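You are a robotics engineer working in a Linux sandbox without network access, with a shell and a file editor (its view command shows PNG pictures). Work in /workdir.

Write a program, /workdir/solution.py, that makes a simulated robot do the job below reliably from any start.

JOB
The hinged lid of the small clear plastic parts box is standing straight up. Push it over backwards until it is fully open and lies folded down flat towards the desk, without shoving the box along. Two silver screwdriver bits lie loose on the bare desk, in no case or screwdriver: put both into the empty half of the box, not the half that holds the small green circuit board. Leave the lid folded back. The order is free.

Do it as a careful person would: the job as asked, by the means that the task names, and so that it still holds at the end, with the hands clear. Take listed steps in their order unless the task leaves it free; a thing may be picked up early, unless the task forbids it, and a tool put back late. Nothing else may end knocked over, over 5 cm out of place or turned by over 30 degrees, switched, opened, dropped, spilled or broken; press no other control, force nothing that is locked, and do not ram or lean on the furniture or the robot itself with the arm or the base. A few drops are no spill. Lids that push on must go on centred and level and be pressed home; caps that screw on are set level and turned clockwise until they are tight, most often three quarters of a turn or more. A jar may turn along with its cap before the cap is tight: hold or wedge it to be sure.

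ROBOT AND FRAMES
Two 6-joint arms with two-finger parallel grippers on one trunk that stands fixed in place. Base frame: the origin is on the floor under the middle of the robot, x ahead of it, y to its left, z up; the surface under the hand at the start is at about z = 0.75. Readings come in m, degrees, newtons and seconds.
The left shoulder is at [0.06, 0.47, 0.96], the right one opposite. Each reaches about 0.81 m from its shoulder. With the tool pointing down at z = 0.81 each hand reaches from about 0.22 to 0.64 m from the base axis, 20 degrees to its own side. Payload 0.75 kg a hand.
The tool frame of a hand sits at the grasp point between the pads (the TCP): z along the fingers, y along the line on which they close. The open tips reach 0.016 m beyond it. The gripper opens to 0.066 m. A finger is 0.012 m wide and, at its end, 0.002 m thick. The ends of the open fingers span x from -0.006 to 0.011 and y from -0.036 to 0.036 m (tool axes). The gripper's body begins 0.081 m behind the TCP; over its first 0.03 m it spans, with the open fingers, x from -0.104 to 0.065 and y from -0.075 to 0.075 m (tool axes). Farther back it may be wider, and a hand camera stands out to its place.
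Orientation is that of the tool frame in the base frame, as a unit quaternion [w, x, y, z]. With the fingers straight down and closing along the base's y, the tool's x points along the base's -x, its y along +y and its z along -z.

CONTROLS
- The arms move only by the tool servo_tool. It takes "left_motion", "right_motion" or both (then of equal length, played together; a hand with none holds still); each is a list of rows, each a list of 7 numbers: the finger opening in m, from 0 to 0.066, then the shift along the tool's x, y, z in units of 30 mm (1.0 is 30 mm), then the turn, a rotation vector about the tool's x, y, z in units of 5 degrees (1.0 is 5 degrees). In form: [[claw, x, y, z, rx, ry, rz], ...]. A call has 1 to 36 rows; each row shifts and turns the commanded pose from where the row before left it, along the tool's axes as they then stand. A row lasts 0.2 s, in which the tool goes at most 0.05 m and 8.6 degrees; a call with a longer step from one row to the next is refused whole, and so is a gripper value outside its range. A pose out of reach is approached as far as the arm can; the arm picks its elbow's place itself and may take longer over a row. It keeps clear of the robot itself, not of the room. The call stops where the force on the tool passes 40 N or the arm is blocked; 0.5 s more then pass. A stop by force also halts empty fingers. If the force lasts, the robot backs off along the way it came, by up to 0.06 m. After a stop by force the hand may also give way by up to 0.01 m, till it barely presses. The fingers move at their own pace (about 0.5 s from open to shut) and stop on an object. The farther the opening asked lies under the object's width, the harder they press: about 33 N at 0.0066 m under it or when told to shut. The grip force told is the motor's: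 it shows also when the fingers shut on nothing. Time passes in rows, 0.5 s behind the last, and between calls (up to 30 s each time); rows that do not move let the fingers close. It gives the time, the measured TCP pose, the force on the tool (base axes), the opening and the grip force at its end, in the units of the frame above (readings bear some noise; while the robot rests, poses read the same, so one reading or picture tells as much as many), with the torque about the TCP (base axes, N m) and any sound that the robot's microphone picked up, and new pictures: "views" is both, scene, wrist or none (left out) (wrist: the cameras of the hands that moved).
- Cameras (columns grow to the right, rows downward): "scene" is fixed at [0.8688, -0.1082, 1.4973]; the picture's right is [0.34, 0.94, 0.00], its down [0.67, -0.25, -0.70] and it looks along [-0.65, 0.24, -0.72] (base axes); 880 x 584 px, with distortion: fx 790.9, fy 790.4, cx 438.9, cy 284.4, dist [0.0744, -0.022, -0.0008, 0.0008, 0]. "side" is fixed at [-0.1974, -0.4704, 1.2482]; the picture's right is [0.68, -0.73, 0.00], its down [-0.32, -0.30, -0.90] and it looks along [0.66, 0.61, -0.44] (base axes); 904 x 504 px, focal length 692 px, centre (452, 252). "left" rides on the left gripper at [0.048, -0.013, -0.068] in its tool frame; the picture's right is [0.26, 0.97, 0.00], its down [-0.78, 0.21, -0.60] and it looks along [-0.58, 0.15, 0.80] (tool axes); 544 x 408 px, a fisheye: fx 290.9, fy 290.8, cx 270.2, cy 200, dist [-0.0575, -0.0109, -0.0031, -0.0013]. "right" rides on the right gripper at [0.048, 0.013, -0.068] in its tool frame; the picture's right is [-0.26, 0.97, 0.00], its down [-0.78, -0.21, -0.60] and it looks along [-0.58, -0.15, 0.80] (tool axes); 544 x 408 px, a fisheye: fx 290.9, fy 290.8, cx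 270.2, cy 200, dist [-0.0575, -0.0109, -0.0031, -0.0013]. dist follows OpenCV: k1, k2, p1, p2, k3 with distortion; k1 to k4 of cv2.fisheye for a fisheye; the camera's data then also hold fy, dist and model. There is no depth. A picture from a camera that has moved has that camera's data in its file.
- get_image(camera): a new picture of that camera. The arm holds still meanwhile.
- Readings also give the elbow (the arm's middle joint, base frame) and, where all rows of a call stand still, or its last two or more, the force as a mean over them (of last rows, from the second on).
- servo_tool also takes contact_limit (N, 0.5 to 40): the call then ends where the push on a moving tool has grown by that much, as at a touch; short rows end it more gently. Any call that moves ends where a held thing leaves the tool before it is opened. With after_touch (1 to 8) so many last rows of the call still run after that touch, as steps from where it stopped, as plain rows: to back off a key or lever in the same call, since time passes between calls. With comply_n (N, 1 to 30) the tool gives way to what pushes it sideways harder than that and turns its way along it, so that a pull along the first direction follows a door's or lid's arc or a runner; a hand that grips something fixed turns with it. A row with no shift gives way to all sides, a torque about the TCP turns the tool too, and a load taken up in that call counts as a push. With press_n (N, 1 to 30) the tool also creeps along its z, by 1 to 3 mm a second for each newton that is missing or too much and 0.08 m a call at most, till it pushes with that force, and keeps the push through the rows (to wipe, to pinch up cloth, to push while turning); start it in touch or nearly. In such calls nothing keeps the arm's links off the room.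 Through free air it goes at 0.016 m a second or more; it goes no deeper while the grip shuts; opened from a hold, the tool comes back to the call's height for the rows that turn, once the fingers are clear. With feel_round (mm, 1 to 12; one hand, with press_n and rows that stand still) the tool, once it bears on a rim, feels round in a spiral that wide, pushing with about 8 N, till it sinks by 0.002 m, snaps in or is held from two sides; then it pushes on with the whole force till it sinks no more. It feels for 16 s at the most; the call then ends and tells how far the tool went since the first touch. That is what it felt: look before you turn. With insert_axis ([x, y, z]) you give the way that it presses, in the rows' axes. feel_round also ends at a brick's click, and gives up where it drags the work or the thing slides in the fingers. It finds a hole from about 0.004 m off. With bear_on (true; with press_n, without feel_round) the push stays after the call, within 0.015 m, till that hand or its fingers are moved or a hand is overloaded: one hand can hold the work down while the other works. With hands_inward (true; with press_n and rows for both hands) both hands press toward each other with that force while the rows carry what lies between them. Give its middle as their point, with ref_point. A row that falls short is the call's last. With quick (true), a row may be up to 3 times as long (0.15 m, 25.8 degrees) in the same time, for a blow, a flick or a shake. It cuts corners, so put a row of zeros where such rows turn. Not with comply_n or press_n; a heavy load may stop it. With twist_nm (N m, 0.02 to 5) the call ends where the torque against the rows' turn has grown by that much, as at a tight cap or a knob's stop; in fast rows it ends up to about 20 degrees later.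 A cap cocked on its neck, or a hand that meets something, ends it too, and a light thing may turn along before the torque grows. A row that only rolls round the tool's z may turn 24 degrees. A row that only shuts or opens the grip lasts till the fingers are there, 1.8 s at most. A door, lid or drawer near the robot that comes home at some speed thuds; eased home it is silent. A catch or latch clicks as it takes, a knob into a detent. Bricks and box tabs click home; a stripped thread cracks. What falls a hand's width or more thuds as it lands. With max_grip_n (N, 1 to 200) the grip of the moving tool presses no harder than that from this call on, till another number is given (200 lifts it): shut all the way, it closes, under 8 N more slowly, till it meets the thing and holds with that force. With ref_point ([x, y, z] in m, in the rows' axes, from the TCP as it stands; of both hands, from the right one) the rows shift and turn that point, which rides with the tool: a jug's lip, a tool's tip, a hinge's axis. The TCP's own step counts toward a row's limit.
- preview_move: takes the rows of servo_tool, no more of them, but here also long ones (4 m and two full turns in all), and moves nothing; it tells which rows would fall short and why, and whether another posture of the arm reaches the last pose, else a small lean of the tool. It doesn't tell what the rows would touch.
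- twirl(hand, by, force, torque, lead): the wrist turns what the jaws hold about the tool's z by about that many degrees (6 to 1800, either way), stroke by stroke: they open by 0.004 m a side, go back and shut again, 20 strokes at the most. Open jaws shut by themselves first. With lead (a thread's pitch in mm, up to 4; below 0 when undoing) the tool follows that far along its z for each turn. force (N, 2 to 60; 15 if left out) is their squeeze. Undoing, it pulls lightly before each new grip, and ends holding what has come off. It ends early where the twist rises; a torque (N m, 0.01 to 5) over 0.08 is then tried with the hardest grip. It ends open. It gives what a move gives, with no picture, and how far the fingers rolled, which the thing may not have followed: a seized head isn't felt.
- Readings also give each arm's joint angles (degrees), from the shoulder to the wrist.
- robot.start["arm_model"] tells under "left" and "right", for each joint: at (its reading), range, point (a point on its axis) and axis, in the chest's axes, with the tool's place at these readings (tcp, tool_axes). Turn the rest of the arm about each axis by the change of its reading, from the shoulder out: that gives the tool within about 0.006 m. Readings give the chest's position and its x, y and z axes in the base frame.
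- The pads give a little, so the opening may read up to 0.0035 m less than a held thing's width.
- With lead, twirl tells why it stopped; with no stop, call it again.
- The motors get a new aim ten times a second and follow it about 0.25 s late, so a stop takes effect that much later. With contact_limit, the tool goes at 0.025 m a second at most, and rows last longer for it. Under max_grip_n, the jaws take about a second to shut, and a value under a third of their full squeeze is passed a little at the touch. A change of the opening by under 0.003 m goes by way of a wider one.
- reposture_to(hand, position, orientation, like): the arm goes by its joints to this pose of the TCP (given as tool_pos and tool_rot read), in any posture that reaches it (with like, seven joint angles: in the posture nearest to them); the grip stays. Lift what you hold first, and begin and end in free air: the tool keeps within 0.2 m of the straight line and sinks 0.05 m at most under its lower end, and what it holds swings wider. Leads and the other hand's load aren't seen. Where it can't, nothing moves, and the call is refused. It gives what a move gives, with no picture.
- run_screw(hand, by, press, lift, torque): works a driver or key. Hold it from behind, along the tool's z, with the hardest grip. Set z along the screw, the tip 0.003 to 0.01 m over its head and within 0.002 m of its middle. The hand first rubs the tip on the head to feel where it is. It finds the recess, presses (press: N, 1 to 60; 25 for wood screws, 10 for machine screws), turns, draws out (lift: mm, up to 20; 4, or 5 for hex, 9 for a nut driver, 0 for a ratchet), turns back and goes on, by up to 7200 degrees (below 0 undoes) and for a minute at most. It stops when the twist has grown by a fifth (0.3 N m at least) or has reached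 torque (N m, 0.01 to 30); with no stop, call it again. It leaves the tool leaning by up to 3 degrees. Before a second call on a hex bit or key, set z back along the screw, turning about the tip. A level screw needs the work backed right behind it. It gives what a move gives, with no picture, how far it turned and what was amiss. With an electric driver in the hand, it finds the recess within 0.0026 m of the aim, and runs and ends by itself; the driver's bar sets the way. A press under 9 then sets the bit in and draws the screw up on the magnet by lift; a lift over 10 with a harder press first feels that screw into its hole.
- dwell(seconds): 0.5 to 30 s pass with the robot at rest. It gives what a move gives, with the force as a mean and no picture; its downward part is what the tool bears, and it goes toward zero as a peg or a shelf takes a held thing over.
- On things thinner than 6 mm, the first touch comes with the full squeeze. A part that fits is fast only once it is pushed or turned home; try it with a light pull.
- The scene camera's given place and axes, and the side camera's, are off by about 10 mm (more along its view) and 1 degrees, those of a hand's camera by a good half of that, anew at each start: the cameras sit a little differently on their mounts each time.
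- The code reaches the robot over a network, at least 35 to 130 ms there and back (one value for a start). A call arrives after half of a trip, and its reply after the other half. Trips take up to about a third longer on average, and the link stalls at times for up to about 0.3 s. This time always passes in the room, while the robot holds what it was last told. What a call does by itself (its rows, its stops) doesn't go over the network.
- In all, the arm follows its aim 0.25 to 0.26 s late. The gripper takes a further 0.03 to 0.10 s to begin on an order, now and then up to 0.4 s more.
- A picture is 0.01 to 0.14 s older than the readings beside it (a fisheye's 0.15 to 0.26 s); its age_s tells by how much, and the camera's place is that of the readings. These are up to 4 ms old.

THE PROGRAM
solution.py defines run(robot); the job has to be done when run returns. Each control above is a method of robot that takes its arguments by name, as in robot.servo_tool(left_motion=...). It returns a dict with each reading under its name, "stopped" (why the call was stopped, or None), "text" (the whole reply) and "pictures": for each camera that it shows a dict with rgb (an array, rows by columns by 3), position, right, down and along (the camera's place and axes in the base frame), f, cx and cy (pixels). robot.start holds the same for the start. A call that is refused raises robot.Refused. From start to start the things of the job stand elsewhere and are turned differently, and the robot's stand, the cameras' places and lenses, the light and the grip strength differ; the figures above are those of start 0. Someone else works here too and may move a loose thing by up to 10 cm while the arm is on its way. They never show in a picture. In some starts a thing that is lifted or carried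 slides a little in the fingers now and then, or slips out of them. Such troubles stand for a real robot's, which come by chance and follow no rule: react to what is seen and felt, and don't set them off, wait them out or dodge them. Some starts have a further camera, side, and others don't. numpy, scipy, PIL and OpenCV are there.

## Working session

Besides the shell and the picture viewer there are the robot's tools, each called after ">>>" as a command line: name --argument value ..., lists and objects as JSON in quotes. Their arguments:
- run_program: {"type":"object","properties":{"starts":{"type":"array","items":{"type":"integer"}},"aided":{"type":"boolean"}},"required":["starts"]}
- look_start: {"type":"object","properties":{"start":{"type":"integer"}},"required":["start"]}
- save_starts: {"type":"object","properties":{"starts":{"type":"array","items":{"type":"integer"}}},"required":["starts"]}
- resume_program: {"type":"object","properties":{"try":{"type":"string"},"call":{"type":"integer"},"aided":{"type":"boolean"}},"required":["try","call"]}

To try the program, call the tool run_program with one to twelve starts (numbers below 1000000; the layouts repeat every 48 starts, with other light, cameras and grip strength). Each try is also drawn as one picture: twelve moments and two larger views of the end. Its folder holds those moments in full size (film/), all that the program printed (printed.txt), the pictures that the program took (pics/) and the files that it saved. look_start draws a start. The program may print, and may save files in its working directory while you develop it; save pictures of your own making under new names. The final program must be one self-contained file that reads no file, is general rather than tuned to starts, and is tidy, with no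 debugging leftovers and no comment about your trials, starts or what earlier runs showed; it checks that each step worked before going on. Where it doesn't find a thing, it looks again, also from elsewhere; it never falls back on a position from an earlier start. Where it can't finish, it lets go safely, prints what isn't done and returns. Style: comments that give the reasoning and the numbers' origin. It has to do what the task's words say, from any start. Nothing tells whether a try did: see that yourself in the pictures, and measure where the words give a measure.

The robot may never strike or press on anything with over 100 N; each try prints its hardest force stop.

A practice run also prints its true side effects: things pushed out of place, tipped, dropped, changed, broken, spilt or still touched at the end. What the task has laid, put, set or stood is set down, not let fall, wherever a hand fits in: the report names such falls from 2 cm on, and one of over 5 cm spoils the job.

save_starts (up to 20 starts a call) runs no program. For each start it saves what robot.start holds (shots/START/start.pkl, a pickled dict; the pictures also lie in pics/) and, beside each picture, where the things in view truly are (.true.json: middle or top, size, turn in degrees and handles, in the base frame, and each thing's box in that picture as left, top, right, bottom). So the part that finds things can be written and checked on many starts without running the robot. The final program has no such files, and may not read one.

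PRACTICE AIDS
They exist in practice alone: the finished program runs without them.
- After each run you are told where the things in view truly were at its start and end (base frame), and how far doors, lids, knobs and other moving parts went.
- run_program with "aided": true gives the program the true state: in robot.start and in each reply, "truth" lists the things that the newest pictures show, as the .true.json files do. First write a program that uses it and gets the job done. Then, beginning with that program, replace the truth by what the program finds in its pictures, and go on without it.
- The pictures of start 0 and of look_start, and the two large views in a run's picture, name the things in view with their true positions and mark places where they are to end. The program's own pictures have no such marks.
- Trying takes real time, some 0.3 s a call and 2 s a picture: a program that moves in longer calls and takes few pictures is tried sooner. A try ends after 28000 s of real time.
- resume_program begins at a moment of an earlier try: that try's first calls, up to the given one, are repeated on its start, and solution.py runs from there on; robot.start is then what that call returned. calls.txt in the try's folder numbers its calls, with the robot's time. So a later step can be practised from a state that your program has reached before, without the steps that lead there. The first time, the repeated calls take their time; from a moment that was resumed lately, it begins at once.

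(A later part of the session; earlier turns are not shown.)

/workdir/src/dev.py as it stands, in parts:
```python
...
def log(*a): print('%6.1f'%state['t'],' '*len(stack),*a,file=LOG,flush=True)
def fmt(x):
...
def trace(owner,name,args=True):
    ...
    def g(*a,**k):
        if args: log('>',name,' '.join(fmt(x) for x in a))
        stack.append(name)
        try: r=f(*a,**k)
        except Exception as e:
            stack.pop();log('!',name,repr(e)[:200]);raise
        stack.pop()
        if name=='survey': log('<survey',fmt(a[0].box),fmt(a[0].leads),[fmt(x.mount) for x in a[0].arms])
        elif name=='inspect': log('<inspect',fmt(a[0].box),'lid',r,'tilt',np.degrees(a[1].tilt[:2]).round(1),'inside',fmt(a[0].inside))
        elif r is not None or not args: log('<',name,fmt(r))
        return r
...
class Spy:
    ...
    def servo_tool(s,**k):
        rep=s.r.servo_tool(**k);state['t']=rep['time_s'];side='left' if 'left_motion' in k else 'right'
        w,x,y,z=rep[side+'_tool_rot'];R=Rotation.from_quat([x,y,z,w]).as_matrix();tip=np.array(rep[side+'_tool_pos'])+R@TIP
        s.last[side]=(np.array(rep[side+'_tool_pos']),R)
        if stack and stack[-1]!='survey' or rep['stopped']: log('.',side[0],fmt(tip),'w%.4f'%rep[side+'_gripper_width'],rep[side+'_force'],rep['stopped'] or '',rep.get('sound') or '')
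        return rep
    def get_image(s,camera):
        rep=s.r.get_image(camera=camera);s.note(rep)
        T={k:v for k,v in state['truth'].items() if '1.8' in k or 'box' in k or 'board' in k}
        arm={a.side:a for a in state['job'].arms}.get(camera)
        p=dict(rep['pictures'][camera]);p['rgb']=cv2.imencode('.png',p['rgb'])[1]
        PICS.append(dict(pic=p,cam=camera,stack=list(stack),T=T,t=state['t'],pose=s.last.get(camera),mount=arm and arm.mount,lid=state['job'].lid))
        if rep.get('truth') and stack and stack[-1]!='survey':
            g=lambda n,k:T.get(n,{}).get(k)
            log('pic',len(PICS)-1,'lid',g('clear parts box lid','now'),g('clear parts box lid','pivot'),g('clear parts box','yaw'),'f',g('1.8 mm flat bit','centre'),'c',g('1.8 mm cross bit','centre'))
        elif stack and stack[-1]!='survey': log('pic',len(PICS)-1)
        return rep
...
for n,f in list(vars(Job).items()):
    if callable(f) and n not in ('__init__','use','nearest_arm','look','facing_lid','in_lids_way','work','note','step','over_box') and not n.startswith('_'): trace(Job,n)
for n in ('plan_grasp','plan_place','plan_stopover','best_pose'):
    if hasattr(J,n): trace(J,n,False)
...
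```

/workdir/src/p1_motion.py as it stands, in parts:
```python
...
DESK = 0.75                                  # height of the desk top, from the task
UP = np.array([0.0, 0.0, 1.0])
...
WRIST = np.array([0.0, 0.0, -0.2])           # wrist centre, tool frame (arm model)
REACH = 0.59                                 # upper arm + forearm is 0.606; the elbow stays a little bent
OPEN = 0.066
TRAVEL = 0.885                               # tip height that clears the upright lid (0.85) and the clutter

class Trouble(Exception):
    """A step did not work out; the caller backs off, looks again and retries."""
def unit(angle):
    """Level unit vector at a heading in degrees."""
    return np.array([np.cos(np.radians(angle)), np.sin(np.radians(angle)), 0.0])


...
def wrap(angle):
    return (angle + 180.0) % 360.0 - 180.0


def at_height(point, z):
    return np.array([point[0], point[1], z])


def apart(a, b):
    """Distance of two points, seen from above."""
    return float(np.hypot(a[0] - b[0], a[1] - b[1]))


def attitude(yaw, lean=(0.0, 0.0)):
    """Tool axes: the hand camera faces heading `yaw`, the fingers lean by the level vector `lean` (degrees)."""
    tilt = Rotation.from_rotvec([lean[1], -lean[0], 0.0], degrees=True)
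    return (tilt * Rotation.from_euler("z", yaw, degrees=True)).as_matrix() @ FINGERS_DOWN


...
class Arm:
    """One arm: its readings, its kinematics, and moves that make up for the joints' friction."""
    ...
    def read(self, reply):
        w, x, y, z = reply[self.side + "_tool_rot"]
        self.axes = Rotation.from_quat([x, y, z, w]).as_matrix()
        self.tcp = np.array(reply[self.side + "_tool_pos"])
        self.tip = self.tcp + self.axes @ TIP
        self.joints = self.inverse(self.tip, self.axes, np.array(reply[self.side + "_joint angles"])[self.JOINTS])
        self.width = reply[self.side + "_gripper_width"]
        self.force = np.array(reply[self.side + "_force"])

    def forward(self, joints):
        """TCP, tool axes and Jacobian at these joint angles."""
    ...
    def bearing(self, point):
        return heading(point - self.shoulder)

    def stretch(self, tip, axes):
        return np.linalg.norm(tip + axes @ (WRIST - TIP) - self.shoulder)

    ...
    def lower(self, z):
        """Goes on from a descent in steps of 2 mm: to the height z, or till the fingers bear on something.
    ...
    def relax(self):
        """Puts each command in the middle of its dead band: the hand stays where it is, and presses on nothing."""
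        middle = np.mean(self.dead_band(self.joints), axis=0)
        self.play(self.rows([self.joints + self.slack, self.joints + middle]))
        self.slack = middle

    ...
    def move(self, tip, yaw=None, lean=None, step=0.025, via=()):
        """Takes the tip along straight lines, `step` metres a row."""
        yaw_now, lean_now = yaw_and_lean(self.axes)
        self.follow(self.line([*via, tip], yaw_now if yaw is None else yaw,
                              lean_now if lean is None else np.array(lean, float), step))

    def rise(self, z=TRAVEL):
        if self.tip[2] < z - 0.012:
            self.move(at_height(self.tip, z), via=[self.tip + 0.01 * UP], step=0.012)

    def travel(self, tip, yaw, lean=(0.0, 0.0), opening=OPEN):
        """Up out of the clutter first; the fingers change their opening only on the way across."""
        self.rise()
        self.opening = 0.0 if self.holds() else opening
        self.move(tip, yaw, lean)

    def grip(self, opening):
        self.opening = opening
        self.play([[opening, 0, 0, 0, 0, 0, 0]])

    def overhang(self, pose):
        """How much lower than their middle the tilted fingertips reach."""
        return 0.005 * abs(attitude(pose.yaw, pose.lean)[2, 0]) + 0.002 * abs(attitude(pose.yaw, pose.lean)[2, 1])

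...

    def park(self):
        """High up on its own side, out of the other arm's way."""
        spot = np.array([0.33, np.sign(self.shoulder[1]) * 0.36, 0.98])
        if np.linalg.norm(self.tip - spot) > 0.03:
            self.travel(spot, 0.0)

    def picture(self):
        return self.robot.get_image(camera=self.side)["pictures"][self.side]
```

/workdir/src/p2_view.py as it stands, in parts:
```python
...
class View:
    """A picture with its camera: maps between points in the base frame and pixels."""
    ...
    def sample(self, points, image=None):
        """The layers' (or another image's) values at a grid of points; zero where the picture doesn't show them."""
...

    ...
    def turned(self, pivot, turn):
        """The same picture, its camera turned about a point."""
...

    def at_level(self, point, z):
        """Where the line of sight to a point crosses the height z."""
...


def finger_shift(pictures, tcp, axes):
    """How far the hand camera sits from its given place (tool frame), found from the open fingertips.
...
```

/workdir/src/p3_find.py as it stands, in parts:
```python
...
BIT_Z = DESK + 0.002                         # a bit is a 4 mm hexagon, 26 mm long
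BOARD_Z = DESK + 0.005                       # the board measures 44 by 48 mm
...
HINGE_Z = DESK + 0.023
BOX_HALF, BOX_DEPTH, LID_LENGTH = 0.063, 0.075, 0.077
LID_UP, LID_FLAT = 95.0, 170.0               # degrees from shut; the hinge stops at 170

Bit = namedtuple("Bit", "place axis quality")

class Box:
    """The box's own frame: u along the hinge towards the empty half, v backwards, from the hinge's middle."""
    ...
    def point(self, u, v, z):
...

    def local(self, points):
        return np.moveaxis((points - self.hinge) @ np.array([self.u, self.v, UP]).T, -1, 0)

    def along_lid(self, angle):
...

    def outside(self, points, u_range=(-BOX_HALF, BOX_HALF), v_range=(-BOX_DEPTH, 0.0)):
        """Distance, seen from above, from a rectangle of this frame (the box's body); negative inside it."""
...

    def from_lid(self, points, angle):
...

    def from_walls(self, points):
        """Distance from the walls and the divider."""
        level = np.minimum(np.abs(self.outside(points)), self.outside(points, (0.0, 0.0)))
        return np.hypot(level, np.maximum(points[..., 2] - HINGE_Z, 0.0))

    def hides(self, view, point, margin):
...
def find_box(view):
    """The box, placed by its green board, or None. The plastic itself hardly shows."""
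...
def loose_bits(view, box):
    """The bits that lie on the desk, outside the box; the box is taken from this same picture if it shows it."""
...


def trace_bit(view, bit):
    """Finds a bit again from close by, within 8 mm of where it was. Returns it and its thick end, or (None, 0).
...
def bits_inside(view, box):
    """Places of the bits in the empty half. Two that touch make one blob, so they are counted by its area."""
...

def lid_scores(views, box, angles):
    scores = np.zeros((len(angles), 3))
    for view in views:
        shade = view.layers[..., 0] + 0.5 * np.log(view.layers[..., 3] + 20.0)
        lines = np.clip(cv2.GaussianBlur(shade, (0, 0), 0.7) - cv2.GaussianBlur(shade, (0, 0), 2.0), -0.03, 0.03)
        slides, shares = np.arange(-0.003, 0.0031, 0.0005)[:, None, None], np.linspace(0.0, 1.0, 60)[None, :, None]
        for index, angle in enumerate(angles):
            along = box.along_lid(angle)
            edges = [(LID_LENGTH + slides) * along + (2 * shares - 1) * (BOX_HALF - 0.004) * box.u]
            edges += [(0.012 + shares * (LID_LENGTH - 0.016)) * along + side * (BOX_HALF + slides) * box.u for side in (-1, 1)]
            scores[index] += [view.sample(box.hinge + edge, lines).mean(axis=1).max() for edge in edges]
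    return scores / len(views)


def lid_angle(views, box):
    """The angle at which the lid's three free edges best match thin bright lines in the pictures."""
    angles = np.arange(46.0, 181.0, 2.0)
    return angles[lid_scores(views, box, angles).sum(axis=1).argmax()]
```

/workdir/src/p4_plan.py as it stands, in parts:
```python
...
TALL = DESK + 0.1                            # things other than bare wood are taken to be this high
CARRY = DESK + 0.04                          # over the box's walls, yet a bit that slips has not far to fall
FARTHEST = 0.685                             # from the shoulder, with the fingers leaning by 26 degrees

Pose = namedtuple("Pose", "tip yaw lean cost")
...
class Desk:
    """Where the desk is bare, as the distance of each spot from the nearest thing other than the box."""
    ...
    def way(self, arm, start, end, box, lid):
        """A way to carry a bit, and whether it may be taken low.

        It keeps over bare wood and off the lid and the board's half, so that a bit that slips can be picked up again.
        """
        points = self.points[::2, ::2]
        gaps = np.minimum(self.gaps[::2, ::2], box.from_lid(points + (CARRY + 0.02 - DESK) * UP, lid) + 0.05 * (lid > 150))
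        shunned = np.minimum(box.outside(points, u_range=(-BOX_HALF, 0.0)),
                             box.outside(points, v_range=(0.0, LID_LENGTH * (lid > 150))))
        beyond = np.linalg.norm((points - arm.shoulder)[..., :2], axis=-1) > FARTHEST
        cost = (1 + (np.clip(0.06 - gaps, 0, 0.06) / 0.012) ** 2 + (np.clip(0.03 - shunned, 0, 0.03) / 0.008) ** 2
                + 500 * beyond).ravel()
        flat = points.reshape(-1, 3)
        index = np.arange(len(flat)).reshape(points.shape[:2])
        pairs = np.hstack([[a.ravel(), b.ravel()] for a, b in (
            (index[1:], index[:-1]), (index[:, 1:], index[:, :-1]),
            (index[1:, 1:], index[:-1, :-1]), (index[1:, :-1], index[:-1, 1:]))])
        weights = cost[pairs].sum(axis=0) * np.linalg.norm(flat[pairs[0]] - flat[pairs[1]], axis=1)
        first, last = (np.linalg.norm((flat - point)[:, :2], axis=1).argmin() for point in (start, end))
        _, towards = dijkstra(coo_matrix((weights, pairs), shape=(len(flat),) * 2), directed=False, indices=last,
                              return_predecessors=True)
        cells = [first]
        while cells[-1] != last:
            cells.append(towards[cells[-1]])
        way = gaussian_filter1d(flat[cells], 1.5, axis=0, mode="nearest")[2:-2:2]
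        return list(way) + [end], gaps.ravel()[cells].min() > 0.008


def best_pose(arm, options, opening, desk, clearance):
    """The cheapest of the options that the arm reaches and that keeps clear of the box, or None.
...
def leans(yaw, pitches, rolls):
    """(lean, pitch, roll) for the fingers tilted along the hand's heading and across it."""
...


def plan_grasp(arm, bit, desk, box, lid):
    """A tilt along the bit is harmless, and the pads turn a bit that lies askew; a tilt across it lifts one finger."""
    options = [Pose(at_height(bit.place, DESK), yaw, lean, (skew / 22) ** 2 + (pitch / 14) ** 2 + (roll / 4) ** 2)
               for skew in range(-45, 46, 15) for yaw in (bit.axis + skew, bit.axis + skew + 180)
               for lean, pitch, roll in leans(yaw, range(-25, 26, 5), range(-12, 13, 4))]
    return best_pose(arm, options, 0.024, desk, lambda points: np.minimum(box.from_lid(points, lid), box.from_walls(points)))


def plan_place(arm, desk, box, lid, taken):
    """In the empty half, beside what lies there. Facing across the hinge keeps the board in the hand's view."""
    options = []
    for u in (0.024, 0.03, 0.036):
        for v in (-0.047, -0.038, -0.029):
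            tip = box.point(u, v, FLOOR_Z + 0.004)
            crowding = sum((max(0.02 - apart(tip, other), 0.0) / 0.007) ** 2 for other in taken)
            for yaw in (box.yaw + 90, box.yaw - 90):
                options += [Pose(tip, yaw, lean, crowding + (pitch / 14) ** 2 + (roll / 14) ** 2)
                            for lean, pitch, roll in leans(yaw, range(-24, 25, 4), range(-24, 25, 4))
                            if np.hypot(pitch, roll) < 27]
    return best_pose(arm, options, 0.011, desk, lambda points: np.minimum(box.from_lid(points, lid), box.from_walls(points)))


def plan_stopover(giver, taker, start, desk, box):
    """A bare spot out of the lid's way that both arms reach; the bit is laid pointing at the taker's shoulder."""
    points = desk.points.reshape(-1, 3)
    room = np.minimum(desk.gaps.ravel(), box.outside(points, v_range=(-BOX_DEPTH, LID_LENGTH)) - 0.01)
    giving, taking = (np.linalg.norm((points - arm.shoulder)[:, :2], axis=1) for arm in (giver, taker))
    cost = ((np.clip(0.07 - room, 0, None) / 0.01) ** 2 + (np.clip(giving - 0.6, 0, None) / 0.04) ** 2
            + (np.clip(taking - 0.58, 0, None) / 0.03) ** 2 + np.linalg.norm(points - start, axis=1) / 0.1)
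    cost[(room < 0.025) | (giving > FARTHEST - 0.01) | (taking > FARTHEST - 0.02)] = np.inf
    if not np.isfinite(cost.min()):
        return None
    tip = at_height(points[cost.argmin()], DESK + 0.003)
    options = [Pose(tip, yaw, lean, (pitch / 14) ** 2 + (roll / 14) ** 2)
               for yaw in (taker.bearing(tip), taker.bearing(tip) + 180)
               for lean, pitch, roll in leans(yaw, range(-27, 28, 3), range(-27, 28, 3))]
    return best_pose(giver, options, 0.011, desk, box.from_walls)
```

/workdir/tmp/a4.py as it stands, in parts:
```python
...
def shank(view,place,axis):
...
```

```bash
cd /workdir; cp -r src tmp/src_v1; python - <<'E'
s=open('src/p1_motion.py').read()
def rep(a,b):
    global s
    assert a in s,a
    s=s.replace(a,b,1)
rep("""REACH = 0.59                                 # upper arm + forearm is 0.606; the elbow stays a little bent
OPEN = 0.066
""","""REACH = 0.575                                # of 0.606; with a straighter elbow its friction reads as 40 N at the hand
OPEN = 0.066
PINCH = 0.0025                               # 7 N on a 4 mm bit (5 N a mm); a full squeeze shoots it out of the tips
""")
rep("""        self.force = np.array(reply[self.side + "_force"])
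""","""        self.squeeze = reply[self.side + "_grasp_force"]
        self.force = np.array(reply[self.side + "_force"])
""")
rep("self.opening = 0.0 if self.holds() else opening","self.opening = PINCH if self.holds() else opening")
rep('''    def grip(self, opening):''','''    def hover(self, point, yaw):
        """Points the fingers at a spot from above; the hand camera then has it in clear view, short of them."""
        outward, tip, lean = unit(self.bearing(point)), at_height(point, TRAVEL), 0.0
        while self.stretch(tip, attitude(0.0, lean * outward[:2])) > REACH and lean < 50:
            lean += 0.5
            tip = at_height(point - (TRAVEL - DESK) * np.tan(np.radians(lean)) * outward, TRAVEL)
        self.travel(tip, yaw, lean * outward[:2])

    def grip(self, opening):''')
a=s.index("    def overhang(self, pose):");b=s.index("    def park(self):")
s=s[:a]+'''    def lowest(self):
        """Height of the lowest corner of the tilted fingertips, which are 10 mm wide."""
        return self.tip[2] - 0.005 * abs(self.axes[2, 0]) - self.opening / 2 * abs(self.axes[2, 1])

    def holds(self):
        """The pinch leaves a gap, so empty fingers press with next to nothing."""
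        return self.opening == PINCH and self.squeeze > 2.0

'''+s[b:]
open('src/p1_motion.py','w').write(s)

s=open('src/p3_find.py').read()
rep("""LID_UP, LID_FLAT = 95.0, 170.0               # degrees from shut; the hinge stops at 170
""","""LID_UP, LID_FLAT = 95.0, 170.0               # degrees from shut; the hinge stops at 170
FOLDED = 165.0                               # the pictures give the lid's angle to about 4 degrees
""")
a=s.index("def lid_scores(");s=s[:a]+'''def lid_angle(views, box):
    """The angle at which the lid's three free edges best match thin pale lines in the pictures."""
    angles = np.arange(46.0, 181.0, 2.0)
    scores = np.zeros(len(angles))
    slides, shares = np.arange(-0.003, 0.0031, 0.0005)[:, None, None], np.linspace(0.0, 1.0, 60)[None, :, None]
    for view in views:
        shade = view.layers[..., 0] + 0.5 * np.log(view.layers[..., 3] + 20.0)
        lines = np.clip(cv2.GaussianBlur(shade, (0, 0), 0.7) - cv2.GaussianBlur(shade, (0, 0), 2.0), -0.03, 0.03)
        for index, angle in enumerate(angles):
            along = box.along_lid(angle)
            edges = [(LID_LENGTH + slides) * along + (2 * shares - 1) * (BOX_HALF - 0.004) * box.u]
            edges += [(0.012 + shares * (LID_LENGTH - 0.016)) * along + side * (BOX_HALF + slides) * box.u
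                      for side in (-1, 1)]
            scores[index] += sum(view.sample(box.hinge + edge, lines).mean(axis=1).max() for edge in edges)
    return min(angles[scores.argmax()], LID_FLAT)
'''
open('src/p3_find.py','w').write(s)

s=open('src/p4_plan.py').read()
rep("CARRY = DESK + 0.04  ","CARRY = DESK + 0.042 ")
rep("FARTHEST = 0.685                             # from the shoulder, with the fingers leaning by 26 degrees","FARTHEST = 0.69                              # from the shoulder, with the fingers leaning by 33 degrees")
rep('''def plan_grasp(arm, bit, desk, box, lid):
    """A tilt along the bit is harmless, and the pads turn a bit that lies askew; a tilt across it lifts one finger."""
    options = [Pose(at_height(bit.place, DESK), yaw, lean, (skew / 22) ** 2 + (pitch / 14) ** 2 + (roll / 4) ** 2)
               for skew in range(-45, 46, 15) for yaw in (bit.axis + skew, bit.axis + skew + 180)
               for lean, pitch, roll in leans(yaw, range(-25, 26, 5), range(-12, 13, 4))]
''','''def plan_grasp(arm, bit, desk, box, lid, failed=()):
    """A tilt along the bit is harmless, and the pads turn a bit that lies askew; a tilt across it lifts one finger.

    `failed` holds the headings with which this bit has been missed.
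    """
    options = []
    for skew in range(-45, 46, 15):
        for yaw in (bit.axis + skew, bit.axis + skew + 180):
            cost = (skew / 22) ** 2 + 5 * sum(abs(wrap(yaw - other)) < 10 for other in failed)
            options += [Pose(at_height(bit.place, DESK), yaw, lean, cost + (pitch / 12) ** 2 + (roll / 4) ** 2)
                        for lean, pitch, roll in leans(yaw, range(-35, 36, 5), range(-12, 13, 4))]
''')
rep("def plan_place(arm, desk, box, lid, taken):","def plan_place(arm, desk, box, taken):")
rep("""    return best_pose(arm, options, 0.011, desk, lambda points: np.minimum(box.from_lid(points, lid), box.from_walls(points)))""","""    return best_pose(arm, options, 0.011, desk, lambda points: box.clearance(points, LID_FLAT))""")
rep("lambda points: np.minimum(box.from_lid(points, lid), box.from_walls(points)))","lambda points: box.clearance(points, lid))")
rep("def plan_stopover(giver, taker, start, desk, box):","def plan_stopover(giver, taker, desk, box, lid):")
rep("np.linalg.norm(points - start, axis=1)","np.linalg.norm(points - giver.tip, axis=1)")
rep("(giving > FARTHEST - 0.01) | (taking > FARTHEST - 0.02)","(np.maximum(giving, taking) > FARTHEST - 0.03)")
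rep("return best_pose(giver, options, 0.011, desk, box.from_walls)","return best_pose(giver, options, 0.011, desk, lambda points: box.clearance(points, lid))")
s=s.replace("(lid > 150)","(lid >= FOLDED)")
open('src/p4_plan.py','w').write(s)
s=open('src/p3_find.py').read()
rep('''    def from_walls(self, points):
        """Distance from the walls and the divider."""
        level = np.minimum(np.abs(self.outside(points)), self.outside(points, (0.0, 0.0)))
        return np.hypot(level, np.maximum(points[..., 2] - HINGE_Z, 0.0))
''','''    def clearance(self, points, angle):
        """Distance from the walls, the divider and the lid at this angle."""
        level = np.minimum(np.abs(self.outside(points)), self.outside(points, (0.0, 0.0)))
        return np.minimum(np.hypot(level, np.maximum(points[..., 2] - HINGE_Z, 0.0)), self.from_lid(points, angle))
''')
open('src/p3_find.py','w').write(s)
E
cat > src/p5_job.py <<'E'
from p4_plan import *
# ---8<---

PUSH_RADIUS = 0.058                          # far out on the lid, where least force is needed, yet well short of its edge
LID_TIPPED = 60.0                            # leaning forward so far, the lid leaves room for the hand behind it

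# From z = 0.9 a hand camera has a clear view of 0.14 by 0.4 m, from 0.05 m behind the fingers on (left side).
SURVEY_SPOTS = np.array([(0.25, 0.28), (0.36, 0.28), (0.47, 0.28), (0.57, 0.26),
                         (0.56, 0.1), (0.47, 0.08), (0.36, 0.08), (0.25, 0.08)])
SURVEY_CHANGES = [((0.0, 0.0), 0.0), ((0.04, -0.04), -40.0), ((0.02, 0.02), 40.0)]      # shift and heading, in turn


class Job:
    """Looks, does the next thing that is still to be done, and looks again."""

    def __init__(self, robot):
        self.robot = robot
        self.arms = [Arm(robot, "left"), Arm(robot, "right")]
        self.box = self.desk = None
        self.lid = LID_UP                    # as last measured
        self.leads = []                      # loose bits seen from afar, the clearest first
        self.misses = []                     # the poses of grasps that brought nothing up
        self.inside = []                     # where bits were last seen in the empty half
        self.delivered = 0
        self.surveys = self.vain_surveys = 0

    # ---- looking

    def use(self, arm):
        for other in self.arms:
            if other is not arm:
                other.park()

    def box_arm(self):
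        return min(self.arms, key=lambda arm: apart(arm.shoulder, self.box.hinge))

    def look(self, arm):
        turn = Rotation.from_rotvec(Rotation.from_euler("z", arm.bearing(arm.tip), degrees=True).apply(arm.tilt))
        return View(arm.picture(), arm.axes @ arm.mount).turned(arm.tip, turn)

    def survey(self):
        """Both hands go over the desk: finds the box, the loose bits and the bare wood."""
        (shift, yaw), views = SURVEY_CHANGES[self.surveys % len(SURVEY_CHANGES)], []
        self.surveys += 1
        for arm in self.arms:
            self.use(arm)
            side, shots = np.sign(arm.shoulder[1]), []
            for x, y in SURVEY_SPOTS + shift:
                arm.travel(np.array([x, side * y, 0.9]), side * yaw)
                shots.append((arm.picture(), arm.axes))
            if arm.mount is None:
                arm.mount = finger_shift([picture for picture, _ in shots], arm.tcp, arm.axes)
            if arm.mount is None:
                raise Trouble(f"the {arm.side} camera doesn't show its fingertips")
            views += [View(picture, axes @ arm.mount) for picture, axes in shots]
        boxes = [(np.linalg.norm(box.board - view.place), box) for view in views if (box := find_box(view))]
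        self.box = min(boxes, key=lambda pair: pair[0])[1] if boxes else self.box_from_afar()
        self.desk = Desk(views, self.box)
        self.note([bit for view in views for bit in loose_bits(view, self.box)
                   if np.linalg.norm(bit.place - view.place) < 0.31])

    def box_from_afar(self):
        box = find_box(View(self.robot.get_image(camera="scene")["pictures"]["scene"]))
        if box is None:
            self.desk = None                 # calls for a new survey
            raise Trouble("the box is not in sight")
        return box

    def facing_lid(self, arm):
        """The heading across the hinge, backwards if the wrist can roll that far."""
        backwards = self.box.yaw + 90
        return backwards if abs(wrap(backwards - arm.bearing(self.box.hinge))) < 150 else backwards + 180

    def over_box(self, arm):
        """Brings the hand over the box and finds the box from there."""
        self.use(arm)
        for _ in range(4):
            before = self.box
            arm.hover(before.point(0.0, -0.032, DESK), self.facing_lid(arm))
            view = self.look(arm)
            box = find_box(view)
            self.box = box or self.box_from_afar()
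            if box and box.matches(before):
                return view
        self.desk = None
        raise Trouble("the box doesn't show from above")

    def inspect(self, arm):
        """Measures the box's place and the lid's angle.

        The hand is tilted by up to 6 degrees against its readings, which shifts the board by 14 mm from up
        here, and by more from higher up. The tilt is the turn that makes the two heights agree.
        """
        low, low_tip = self.over_box(arm), arm.tip
        arm.move(low_tip - 0.065 * arm.axes[:, 2])
        high = self.look(arm)
        again = find_box(high)
        if again is None or not again.matches(self.box):
            raise Trouble("the box doesn't show in the same place twice")
        sights = [(low, low_tip, self.box.board), (high, arm.tip, again.board)]

        def board_places(tilt):
            turn = Rotation.from_rotvec([*tilt, 0.0])
            return [view.turned(tip, turn).at_level(tip + turn.apply(board - tip), BOARD_Z)
                    for view, tip, board in sights]

        tilt = least_squares(lambda tilt: np.subtract(*board_places(tilt))[:2], [0.0, 0.0], bounds=(-0.15, 0.15)).x
        arm.tilt = arm.tilt + Rotation.from_euler("z", -arm.bearing(arm.tip), degrees=True).apply([*tilt, 0.0])
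        views = [view.turned(tip, Rotation.from_rotvec([*tilt, 0.0])) for view, tip, _ in sights]
        self.box = find_box(views[0]) or Box(board_places(tilt)[0], self.box.yaw)
        self.lid = lid_angle(views, self.box)

    def look_inside(self, arm):
        """Counts the bits in the empty half, from close by."""
        arm.rise(DESK + 0.06)
        arm.grip(OPEN)
        view = self.look(arm)
        self.inside = bits_inside(view, find_box(view) or self.box)

    def note(self, bits):
        """Adds sightings to the leads. The hands' tilt errors put the same bit up to 3 cm apart in two pictures."""
        for bit in sorted(bits, key=lambda bit: -bit.quality):
            if all(apart(bit.place, lead.place) > 0.03 for lead in self.leads):
                self.leads.append(bit)
        self.leads.sort(key=lambda lead: -lead.quality)

    def failed_yaws(self, bit):
        return [miss.yaw for miss in self.misses if apart(miss.tip, bit.place) < 0.02]

    def bits_near(self, arm, point, radius):
        """The loose bits round a point, the clearest first, but for those that keep escaping the fingers."""
        return [bit for bit in loose_bits(self.look(arm), self.box)
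                if apart(bit.place, point) < radius and len(self.failed_yaws(bit)) < 5]

    # ---- the lid

    def stroke(self, arm, path):
        """Comes down at the path's start with shut fingers and follows it slowly."""
        yaw = self.facing_lid(arm)
        options = [Pose(path[-1], yaw, lean, (pitch / 6) ** 2 + (roll / 8) ** 2)
                   for lean, pitch, roll in leans(yaw, range(-27, 28, 3), range(-27, 28, 3))]
        pose = best_pose(arm, options, 0.0, self.desk, lambda points: np.ones(len(points)))
        if pose is None:
            raise Trouble("the lid is out of reach")
        arm.travel(at_height(path[0], TRAVEL), pose.yaw, pose.lean, opening=0.0)
        arm.move(path[0], pose.yaw, pose.lean, step=0.012)
        arm.move(path[-1], pose.yaw, pose.lean, step=0.006, via=path[1:-1])

    def arc(self, start, end):
        """The fingertips' way round the hinge, led in from 35 mm off. They touch the lid 7 mm from their middle."""
        box, sense = self.box, np.sign(end - start)
        points = [box.hinge + PUSH_RADIUS * box.along_lid(angle) - sense * 0.007 * np.sin(np.radians(angle)) * box.v
                  for angle in np.linspace(start, end, 16)]
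        return [points[0] - sense * 0.03 * box.v] + points

    def fold_lid(self, arm):
        """Round the hinge till just short of its stop, then down by feel."""
        *path, _, end = self.arc(min(self.lid, 150.0), LID_FLAT)
        self.stroke(arm, path + [end + 0.008 * UP])
        arm.lower(end[2] + arm.tip[2] - arm.lowest())

    def tip_lid(self, arm):
        path = self.arc(self.lid, LID_TIPPED)
        self.stroke(arm, path + [path[-1] + 0.015 * self.box.v + 0.01 * UP])

    def raise_lid(self, arm):
        """Stands a lid up that leans forward.

        Its edge meets the fingers' side and has to rise, at first by 0.6 of its way back. The fingers rise
        more steeply, so that their friction lifts it; else the two would jam and the box be shoved.
        """
        edge = self.box.hinge + LID_LENGTH * self.box.along_lid(self.lid)
        self.stroke(arm, [edge - 0.037 * self.box.v - 0.045 * UP, self.box.point(0.0, -0.003, HINGE_Z + 0.071)])

    def in_lids_way(self, arm, bit):
        """Whether the folded lid would lie over the bit, or so close beside it that it is hard to pick up."""
        if self.box.outside(bit.place, v_range=(0.0, LID_LENGTH)) > 0.05:
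            return False
        pose = plan_grasp(arm, bit, self.desk, self.box, LID_FLAT)
        return pose is None or pose.cost > 10 or self.box.outside(bit.place, v_range=(0.0, LID_LENGTH)) < 0.02

    def open_lid(self):
        """One step towards the folded lid; the next one begins by measuring what came of it."""
        arm = self.box_arm()
        self.inspect(arm)
        if self.lid >= FOLDED:
            return
        behind = self.box.point(0.0, 0.045, DESK)
        along = min((self.box.yaw, self.box.yaw + 180), key=lambda yaw: abs(wrap(yaw - arm.bearing(behind))))
        arm.hover(behind - 0.025 * unit(along), along)
        bit = next((bit for bit in self.bits_near(arm, behind, 0.12) if self.in_lids_way(arm, bit)), None)
        if bit is None:
            self.inspect(arm)
            (self.raise_lid if self.lid < 80 else self.fold_lid)(arm)
            return
        # A cost over 22 means that the hand is squeezed between the lid and something else.
        now, tipped = (plan_grasp(arm, bit, self.desk, self.box, angle) for angle in (self.lid, LID_TIPPED))
        if self.lid > 80 and tipped and (now is None or now.cost > max(22, tipped.cost + 5)):
            self.inspect(arm)
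            self.tip_lid(arm)
        else:
            self.pick(arm, bit)

    # ---- the bits

    def pick(self, arm, bit):
        """Comes down over the bit, looking again on the way, and pinches its shank."""
        pose = plan_grasp(arm, bit, self.desk, self.box, self.lid, self.failed_yaws(bit))
        if pose is None:
            raise Trouble("the hand doesn't fit over the bit")
        self.leads = [bit] + [lead for lead in self.leads if apart(lead.place, bit.place) > 0.035]
        self.misses.append(pose)
        arm.travel(at_height(bit.place, TRAVEL), pose.yaw, pose.lean, opening=0.03)
        # The hand's tilt error shifts what its camera sees by less and less as the fingertips come down to it.
        arm.move(at_height(bit.place, DESK + 0.075), pose.yaw, pose.lean, step=0.015)
        bit, thick_end = next(iter(self.bits_near(arm, bit.place, 0.025)), bit), 0.0
        for height in (0.045, 0.022):
            arm.move(at_height(bit.place, DESK + height), pose.yaw, pose.lean, step=0.015)
            bit, thicker = trace_bit(self.look(arm), bit)
            if bit is None:
                raise Trouble("the bit is no longer where it was")
            thick_end += thicker
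        self.straddle(arm, bit, pose, 0.0045 * np.clip(thick_end / 0.6, -1.0, 1.0))
        # Tilted fingers touch the desk with one tip only. Nearly shut, both come down to it, and they must
        # stay there while they pinch: above the hexagon's corners they would slide off it.
        arm.grip(0.008)
        arm.lower(arm.tip[2] - 0.002)
        arm.grip(PINCH)
        if arm.holds():
            arm.rise(CARRY)
        if not arm.holds():
            arm.grip(0.012)
            raise Trouble("the fingers missed the bit")
        self.misses.pop()
        self.leads.pop(0)

    def straddle(self, arm, bit, pose, to_shank):
        """Stands the open fingers on the desk either side of the shank, whose middle is `to_shank` along the bit."""
        arm.opening = 0.02 + 0.012 * abs(np.sin(np.radians(pose.yaw - bit.axis)))
        aim = bit.place + to_shank * unit(bit.axis)
        for last in (False, False, True):
            arm.move(at_height(aim, DESK + 0.007), pose.yaw, pose.lean, step=0.003, via=[at_height(aim, DESK + 0.016)])
            arm.lower(DESK - 0.008)
            # Height readings are off by up to 4 mm, which shifts the slanting view as much. Now the desk is known.
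            seen, _ = trace_bit(self.look(arm), bit._replace(place=at_height(bit.place, arm.lowest() + 0.002)))
            if seen is None or last:
                return
            # Tilted along the bit, the fingertips bite nearer their low corner.
            bite = arm.tip - 0.005 * arm.axes[2, 0] * arm.axes[:, 0]
            bit, miss = seen, at_height(seen.place + to_shank * unit(seen.axis) - bite, 0.0)
            if abs(miss @ unit(bit.axis)) < 0.003 and abs(miss @ unit(bit.axis + 90)) < 0.005:
                return
            aim = aim + miss
            arm.move(at_height(arm.tip, DESK + 0.016), pose.yaw, pose.lean, step=0.006)

    def fetch(self, lead):
        """Checks a lead from right above, with the arm that has the shortest reach to it and to the box."""
        able = [arm for arm in self.arms if apart(arm.shoulder, lead.place) < FARTHEST + 0.02]
        if not able:
            return
        arm = min(able, key=lambda arm: max(apart(arm.shoulder, lead.place), apart(arm.shoulder, self.box.empty_half)))
        self.use(arm)
        # Tall things stand at the desk's ends; the camera sees 0.15 m to either side.
        spot = np.clip(lead.place, [0.0, -0.31, 0.0], [1.0, 0.31, 1.0])
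        arm.hover(spot, arm.bearing(spot))
        bits = self.bits_near(arm, lead.place, 0.13)
        self.note(bits)
        bit = next((bit for bit in bits if apart(bit.place, lead.place) < 0.04), None)
        if bit:
            self.pick(arm, bit)

    def carry(self, arm, pose):
        way, low = self.desk.way(arm, arm.tip, pose.tip, self.box, self.lid)
        height = CARRY if low else TRAVEL
        arm.rise(height)
        way = [at_height(point, height) for point in way]
        arm.move(way[-1], pose.yaw, pose.lean, step=0.016, via=way[:-1])
        if not low:
            arm.move(at_height(pose.tip, CARRY), pose.yaw, pose.lean, step=0.016)
        if not arm.holds():
            raise Trouble("the bit slipped out")

    def set_down(self, arm, pose):
        """Down by feel, and open in two stages, so that the bit is neither let fall nor flicked."""
        arm.move(pose.tip + 0.005 * UP, pose.yaw, pose.lean, step=0.004, via=[pose.tip + 0.028 * UP])
        arm.lower(pose.tip[2] - 0.009)
        arm.relax()
        if not arm.holds():
            raise Trouble("the bit slipped out")
        arm.grip(0.007)
        arm.grip(0.011)
        self.vain_surveys = 0

    def lay_aside(self, arm):
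        """On the bare desk, out of the lid's way, where the arm that is nearer the box can take the bit up again."""
        pose = plan_stopover(arm, self.box_arm(), self.desk, self.box, self.lid)
        if pose is None:
            raise Trouble("there is no free spot for the bit")
        self.carry(arm, pose)
        self.set_down(arm, pose)
        self.leads.insert(0, Bit(at_height(pose.tip, BIT_Z), pose.yaw, 1.0))

    def put_in_box(self, arm, pose):
        """Stops over the empty half to find the box once more, as this hand sees it in this posture."""
        self.carry(arm, pose._replace(tip=self.box.point(0.026, -0.038, CARRY) + 0.012 * unit(pose.yaw)))
        box = find_box(self.look(arm))
        if box is None or not box.matches(self.box):
            self.over_box(arm)
            raise Trouble("the box is no longer where it was")
        self.box = box
        pose = plan_place(arm, self.desk, box, self.inside)
        if pose is None:
            return self.lay_aside(arm)
        self.set_down(arm, pose)
        self.delivered += 1
        self.look_inside(arm)

    def deliver(self, arm):
        pose = plan_place(arm, self.desk, self.box, self.inside) if self.lid >= FOLDED else None
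        try:
            if pose:
                self.put_in_box(arm, pose)
            else:
                self.lay_aside(arm)
        except Trouble:
            if not arm.holds():
                self.leads.insert(0, Bit(at_height(arm.tip, BIT_Z), 0.0, 1.0))
            raise

    # ---- the whole job

    def step(self):
        """Does the next thing; False when nothing is left to do. The lid comes first: it is in the hands' way."""
        holder = next((arm for arm in self.arms if arm.holds()), None)
        if self.desk is None:
            self.survey()
        elif holder:
            self.deliver(holder)
        elif self.lid < FOLDED:
            self.open_lid()
        elif min(self.delivered, len(self.inside)) >= 2:
            return False
        elif self.leads:
            self.fetch(self.leads.pop(0))
        elif self.vain_surveys < (1 if max(self.delivered, len(self.inside)) >= 2 else len(SURVEY_CHANGES)):
            self.vain_surveys += 1
            self.survey()
        else:
            return False
        return True

    def work(self):
        for _ in range(50):                  # the job takes 7 to 14 steps; the rest are for false leads and retries
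            try:
                if not self.step():
                    break
            except (Trouble, self.robot.Refused) as trouble:
                print(f"{trouble}; looking again")
        for arm in self.arms:
            arm.park()
E
python - <<'E'
s=open('/workdir/src/p3_find.py').read()
s=s.replace('''    def local(self, points):''','''    def matches(self, other):
        """The same box unmoved, but for the errors of the hands' readings."""
        return apart(self.board, other.board) < 0.025 and abs(wrap(self.yaw - other.yaw)) < 20

    def local(self, points):''',1)
open('/workdir/src/p3_find.py','w').write(s)
s=open('/workdir/src/dev.py').read()
s=s.replace("'lid',r,'tilt',np.degrees(a[1].tilt[:2]).round(1),'inside',fmt(a[0].inside))","'lid',a[0].lid,'tilt',np.degrees(a[1].tilt[:2]).round(1))\n        elif name=='look_inside': log('<inside',fmt(a[0].inside))")
s=s.replace("('__init__','use','nearest_arm','look','facing_lid','in_lids_way','work','note','step','over_box')","('__init__','use','box_arm','look','facing_lid','failed_yaws','arc','work','note','step','over_box')")
s=s.replace("('plan_grasp','plan_place','plan_stopover','best_pose')","('plan_grasp','plan_place','plan_stopover','best_pose','trace_bit')")
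s=s.replace("'w%.4f'%rep[side+'_gripper_width'],","'w%.4f g%.0f'%(rep[side+'_gripper_width'],rep[side+'_grasp_force']),")
s=s.replace("lid=state['job'].lid))","lid=state['job'].lid,box=state['job'].box and (state['job'].box.board,state['job'].box.yaw),tilt=arm and arm.tilt,opening=arm and arm.opening))")
s=s.replace("except Exception as e:\n            stack.pop();log('!',name,repr(e)[:200]);raise","except Exception as e:\n            stack.pop()\n            if not hasattr(e,'told'): e.told=1;log('!',name,repr(e)[:200])\n            raise")
open('/workdir/src/dev.py','w').write(s)
E
cat > solution.py <<'E'
import sys; sys.path.insert(0,'/workdir/src')
from dev import run
E
cd /tmp && python -c "
import sys;sys.path.insert(0,'/workdir/src');import dev"
```

```text
(no output)
```

>>> run_program --starts '[37,29,7]' --aided true

```text
start 37: the program ran to its end; ended at 622 s after 398 calls; force stops 0; side effects: none; picture: runs/014_start37/film.png
truly, at the start (base frame, m): clear parts box lid middle [0.374, -0.194, 0.811], turned to 94.8 degrees (shut 0.0, open 170.0); 1.8 mm flat bit middle [0.299, -0.227, 0.752], turned -60.0 degrees; clear parts box top [0.347, -0.151, 0.752], turned 176.0 degrees; 1.8 mm cross bit middle [0.506, 0.204, 0.752], turned 174.0 degrees; soldering station middle [0.335, -0.35, 0.796], turned 90.0 degrees; soldering station power button middle [0.395, -0.381, 0.783], slid to -0.0 (shut 0.0, open 0.002); front right second propeller blade middle [0.396, 0.182, 0.821], turned to -0.0 degrees (shut 0.0, open 360.0); temperature dial middle [0.403, -0.33, 0.775], turned to -0.0 degrees (shut -60.0, open 60.0); pry tool middle [0.361, 0.112, 0.771], turned -90.0 degrees; tool roll pocket flap middle [0.327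, 0.041, 0.758], turned to -0.0 degrees (shut 150.0, open 0.0); rear right second propeller blade middle [0.263, 0.164, 0.8], turned to -0.0 degrees (shut 0.0, open 360.0); front right motor middle [0.388, 0.212, 0.815], turned to 0.0 degrees (shut 0.0, open 360.0); soldering station plug middle [0.372, -0.56, 0.835], turned -180.0 degrees; small bit case middle [0.408, 0.07, 0.757], turned -61.0 degrees; front right first propeller blade middle [0.413, 0.22, 0.821], turned to -0.0 degrees (shut 0.0, open 360.0); 3.2 mm hex bit middle [0.443, 0.054, 0.765], turned -61.0 degrees
truly, at the end (base frame, m): clear parts box lid middle [0.363, -0.224, 0.78], turned to 170.0 degrees (shut 0.0, open 170.0); 1.8 mm flat bit middle [0.321, -0.168, 0.754], turned 6.0 degrees; clear parts box top [0.332, -0.149, 0.752], turned -179.0 degrees; 1.8 mm cross bit middle [0.441, -0.017, 0.752], turned 137.0 degrees; front left second propeller blade middle [0.359, 0.358, 0.821], turned to 0.3 degrees (shut 0.0, open 360.0); front left first propeller blade middle [0.36, 0.367, 0.819], turned to 0.2 degrees (shut 0.0, open 360.0); front left motor middle [0.371, 0.386, 0.814], turned to -0.0 degrees (shut 0.0, open 360.0); front left drone arm middle [0.367, 0.372, 0.8], turned to 0.0 degrees (shut 0.0, open 100.0); soldering station middle [0.335, -0.351, 0.796], turned 90.0 degrees; rear left first propeller blade middle [0.252, 0.351, 0.799], turned to 0.0 degrees (shut 0.0, open 360.0); chipped propeller blade middle [0.233, 0.348, 0.8], turned to -0.0 degrees (shut 0.0, open 360.0); camera drone middle [0.336, 0.293, 0.789], turned -87.0 degrees; rear left motor middle [0.242, 0.376, 0.793], turned to -0.0 degrees (shut 0.0, open 360.0); drone camera middle [0.4, 0.302, 0.79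], turned to 0.2 degrees (shut 0.0, open -85.0); rear left drone arm middle [0.257, 0.358, 0.784], turned to 0.0 degrees (shut 0.0, open 100.0); soldering station power button middle [0.395, -0.382, 0.783], slid to -0.0 (shut 0.0, open 0.002)
truly, parts that move: clear parts box lid turns from 0 (shut) to 170 (open) degrees: 94.8 at the start, 65.4 to 170 on the way, 170 at the end; soldering station power button slides from 0 (shut) to 2 (open) mm: -0 at the start, -0 to -0 on the way, -0 at the end; front right second propeller blade turns from 0 (shut) to 360 (open) degrees: -0 at the start, -0.5 to -0 on the way, -0.5 at the end; temperature dial turns from -60 (shut) to 60 (open) degrees: -0 at the start, -0 to -0 on the way, -0 at the end; tool roll pocket flap turns from 150 (shut) to 0 (open) degrees: -0 at the start, -0 to -0 on the way, -0 at the end; rear right second propeller blade turns from 0 (shut) to 360 (open) degrees: -0 at the start, -0.2 to -0 on the way, -0.2 at the end; front right motor turns from 0 (shut) to 360 (open) degrees: 0 at the start, 0 to 0.1 on the way, 0.1 at the end; front right first propeller blade turns from 0 (shut) to 360 (open) degrees: -0 at the start, -0.2 to -0 on the way, -0.2 at the end
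the bit is no longer where it was; looking again
the bit is no longer where it was; looking again
the fingers missed the bit; looking again
the fingers missed the bit; looking again
the bit is no longer where it was; looking again
the bit is no longer where it was; looking again
the bit is no longer where it was; looking again
the fingers missed the bit; looking again
the bit is no longer where it was; looking again

start 29: the program ran to its end; ended at 229 s after 159 calls; force stops 0; side effects: none; picture: runs/014_start29/film.png
truly, at the start (base frame, m): clear parts box lid middle [0.478, -0.071, 0.811], turned to 94.8 degrees (shut 0.0, open 170.0); 1.8 mm flat bit middle [0.399, -0.227, 0.752], turned -60.0 degrees; clear parts box top [0.507, -0.113, 0.752], turned 0.0 degrees; 1.8 mm cross bit middle [0.606, 0.204, 0.752], turned 174.0 degrees; rear right second propeller blade middle [0.363, 0.164, 0.8], turned to -0.0 degrees (shut 0.0, open 360.0); rear right first propeller blade middle [0.389, 0.198, 0.8], turned to 0.0 degrees (shut 0.0, open 360.0); rear right motor middle [0.362, 0.197, 0.794], turned to 0.0 degrees (shut 0.0, open 360.0); rear right drone arm middle [0.373, 0.219, 0.785], turned to 0.0 degrees (shut 0.0, open 100.0); front right second propeller blade middle [0.496, 0.182, 0.821], turned to -0.0 degrees (shut 0.0, open 360.0); spare motor board middle [0.446, -0.111, 0.755], turned 90.0 degrees; front right motor middle [0.488, 0.212, 0.815], turned to 0.0 degrees (shut 0.0, open 360.0); battery door middle [0.391, 0.157, 0.76], turned to -0.0 degrees (shut 75.0, open 0.0); clear parts box middle [0.477, -0.112, 0.761], turned 0.0 degrees; front right first propeller blade middle [0.513, 0.22, 0.821], turned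 to -0.0 degrees (shut 0.0, open 360.0); front right drone arm middle [0.482, 0.226, 0.801], turned to 0.0 degrees (shut 0.0, open 100.0); pry tool middle [0.461, 0.112, 0.771], turned -90.0 degrees
truly, at the end (base frame, m): clear parts box lid middle [0.478, -0.036, 0.78], turned to 170.0 degrees (shut 0.0, open 170.0); 1.8 mm flat bit middle [0.508, -0.125, 0.754], turned 2.0 degrees; clear parts box top [0.507, -0.112, 0.752], turned 0.0 degrees; 1.8 mm cross bit middle [0.535, -0.119, 0.754], turned 0.0 degrees; screw of the chipped propeller blade middle [0.341, 0.373, 0.8], turned -90.0 degrees; screw of the rear left first propeller blade middle [0.349, 0.381, 0.8], turned -90.0 degrees; chipped propeller blade middle [0.333, 0.348, 0.8], turned to -0.0 degrees (shut 0.0, open 360.0); rear left first propeller blade middle [0.353, 0.352, 0.799], turned to 0.0 degrees (shut 0.0, open 360.0); rear left motor middle [0.342, 0.377, 0.793], turned to 0.0 degrees (shut 0.0, open 360.0); rear left drone arm middle [0.357, 0.359, 0.784], turned to 0.0 degrees (shut 0.0, open 100.0); front left second propeller blade middle [0.459, 0.359, 0.821], turned to 0.0 degrees (shut 0.0, open 360.0); front left first propeller blade middle [0.46, 0.369, 0.819], turned to 0.0 degrees (shut 0.0, open 360.0); soldering station middle [0.435, -0.35, 0.796], turned 90.0 degrees; 4.8 mm nut driver bit middle [0.352, 0.325, 0.767], turned -89.0 degrees; front left motor middle [0.471, 0.388, 0.814], turned to -0.0 degrees (shut 0.0, open 360.0); 5 mm nut driver bit middle [0.351, 0.316, 0.767], turned -89.0 degrees
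truly, parts that move: clear parts box lid turns from 0 (shut) to 170 (open) degrees: 94.8 at the start, 94.8 to 170 on the way, 170 at the end; rear right second propeller blade turns from 0 (shut) to 360 (open) degrees: -0 at the start, -0 to -0 on the way, -0 at the end; rear right first propeller blade turns from 0 (shut) to 360 (open) degrees: 0 at the start, 0 to 0 on the way, 0 at the end; rear right motor turns from 0 (shut) to 360 (open) degrees: 0 at the start, 0 to 0 on the way, 0 at the end; rear right drone arm turns from 0 (shut) to 100 (open) degrees: 0 at the start, 0 to 0 on the way, 0 at the end; front right second propeller blade turns from 0 (shut) to 360 (open) degrees: -0 at the start, -0 to -0 on the way, -0 at the end; front right motor turns from 0 (shut) to 360 (open) degrees: 0 at the start, 0 to 0 on the way, 0 at the end; battery door turns from 75 (shut) to 0 (open) degrees: -0 at the start, -0 to -0 on the way, -0 at the end

start 7: the program ran to its end; ended at 192 s after 132 calls; force stops 0; side effects: none; picture: runs/014_start7/film.png
truly, at the start (base frame, m): clear parts box lid middle [0.31, -0.054, 0.811], turned to 94.0 degrees (shut 0.0, open 170.0); 1.8 mm flat bit middle [0.299, -0.177, 0.752], turned -60.0 degrees; clear parts box top [0.334, -0.099, 0.752], turned -7.0 degrees; 1.8 mm cross bit middle [0.506, 0.254, 0.752], turned 174.0 degrees; clear parts box middle [0.304, -0.095, 0.761], turned -7.0 degrees; spare motor board middle [0.274, -0.09, 0.755], turned 83.0 degrees; soldering station middle [0.335, -0.3, 0.796], turned 90.0 degrees; temperature dial middle [0.403, -0.28, 0.775], turned to -0.0 degrees (shut -60.0, open 60.0); rear right second propeller blade middle [0.263, 0.214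, 0.8], turned to -0.0 degrees (shut 0.0, open 360.0); soldering station power button middle [0.395, -0.331, 0.783], slid to -0.0 (shut 0.0, open 0.002); rear right first propeller blade middle [0.289, 0.248, 0.8], turned to 0.0 degrees (shut 0.0, open 360.0); rear right motor middle [0.262, 0.247, 0.794], turned to 0.0 degrees (shut 0.0, open 360.0); front right second propeller blade middle [0.396, 0.232, 0.821], turned to -0.0 degrees (shut 0.0, open 360.0); soldering iron middle [0.528, -0.223, 0.787], turned -90.0 degrees; soldering iron stand middle [0.521, -0.222, 0.777], turned -90.0 degrees; tool roll pocket flap middle [0.327, 0.091, 0.758], turned to -0.0 degrees (shut 150.0, open 0.0)
truly, at the end (base frame, m): clear parts box lid middle [0.314, -0.019, 0.78], turned to 170.0 degrees (shut 0.0, open 170.0); 1.8 mm flat bit middle [0.331, -0.1, 0.754], turned 164.0 degrees; clear parts box top [0.334, -0.098, 0.752], turned -7.0 degrees; 1.8 mm cross bit middle [0.338, -0.081, 0.754], turned 175.0 degrees; front left second propeller blade middle [0.359, 0.41, 0.821], turned to 0.0 degrees (shut 0.0, open 360.0); front left first propeller blade middle [0.36, 0.419, 0.819], turned to 0.0 degrees (shut 0.0, open 360.0); front left motor middle [0.371, 0.438, 0.814], turned to -0.0 degrees (shut 0.0, open 360.0); front left drone arm middle [0.367, 0.424, 0.8], turned to 0.0 degrees (shut 0.0, open 100.0); camera drone middle [0.337, 0.345, 0.789], turned -87.0 degrees; front right first propeller blade middle [0.413, 0.27, 0.821], turned to -0.0 degrees (shut 0.0, open 360.0); front right motor middle [0.388, 0.262, 0.815], turned to 0.0 degrees (shut 0.0, open 360.0); soldering station middle [0.335, -0.3, 0.796], turned 90.0 degrees; drone camera middle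 [0.401, 0.354, 0.791], turned to 0.0 degrees (shut 0.0, open -85.0); rear left first propeller blade middle [0.252, 0.402, 0.799], turned to 0.0 degrees (shut 0.0, open 360.0); front right drone arm middle [0.382, 0.276, 0.801], turned to 0.0 degrees (shut 0.0, open 100.0); soldering station plug middle [0.372, -0.51, 0.835], turned -180.0 degrees
truly, parts that move: clear parts box lid turns from 0 (shut) to 170 (open) degrees: 94 at the start, 94 to 170 on the way, 170 at the end; temperature dial turns from -60 (shut) to 60 (open) degrees: -0 at the start, -0 to -0 on the way, -0 at the end; rear right second propeller blade turns from 0 (shut) to 360 (open) degrees: -0 at the start, -0 to -0 on the way, -0 at the end; soldering station power button slides from 0 (shut) to 2 (open) mm: -0 at the start, -0 to -0 on the way, -0 at the end; rear right first propeller blade turns from 0 (shut) to 360 (open) degrees: 0 at the start, 0 to 0 on the way, 0 at the end; rear right motor turns from 0 (shut) to 360 (open) degrees: 0 at the start, 0 to 0 on the way, 0 at the end; front right second propeller blade turns from 0 (shut) to 360 (open) degrees: -0 at the start, -0 to -0 on the way, -0 at the end; tool roll pocket flap turns from 150 (shut) to 0 (open) degrees: -0 at the start, -0 to -0 on the way, -0 at the end
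```

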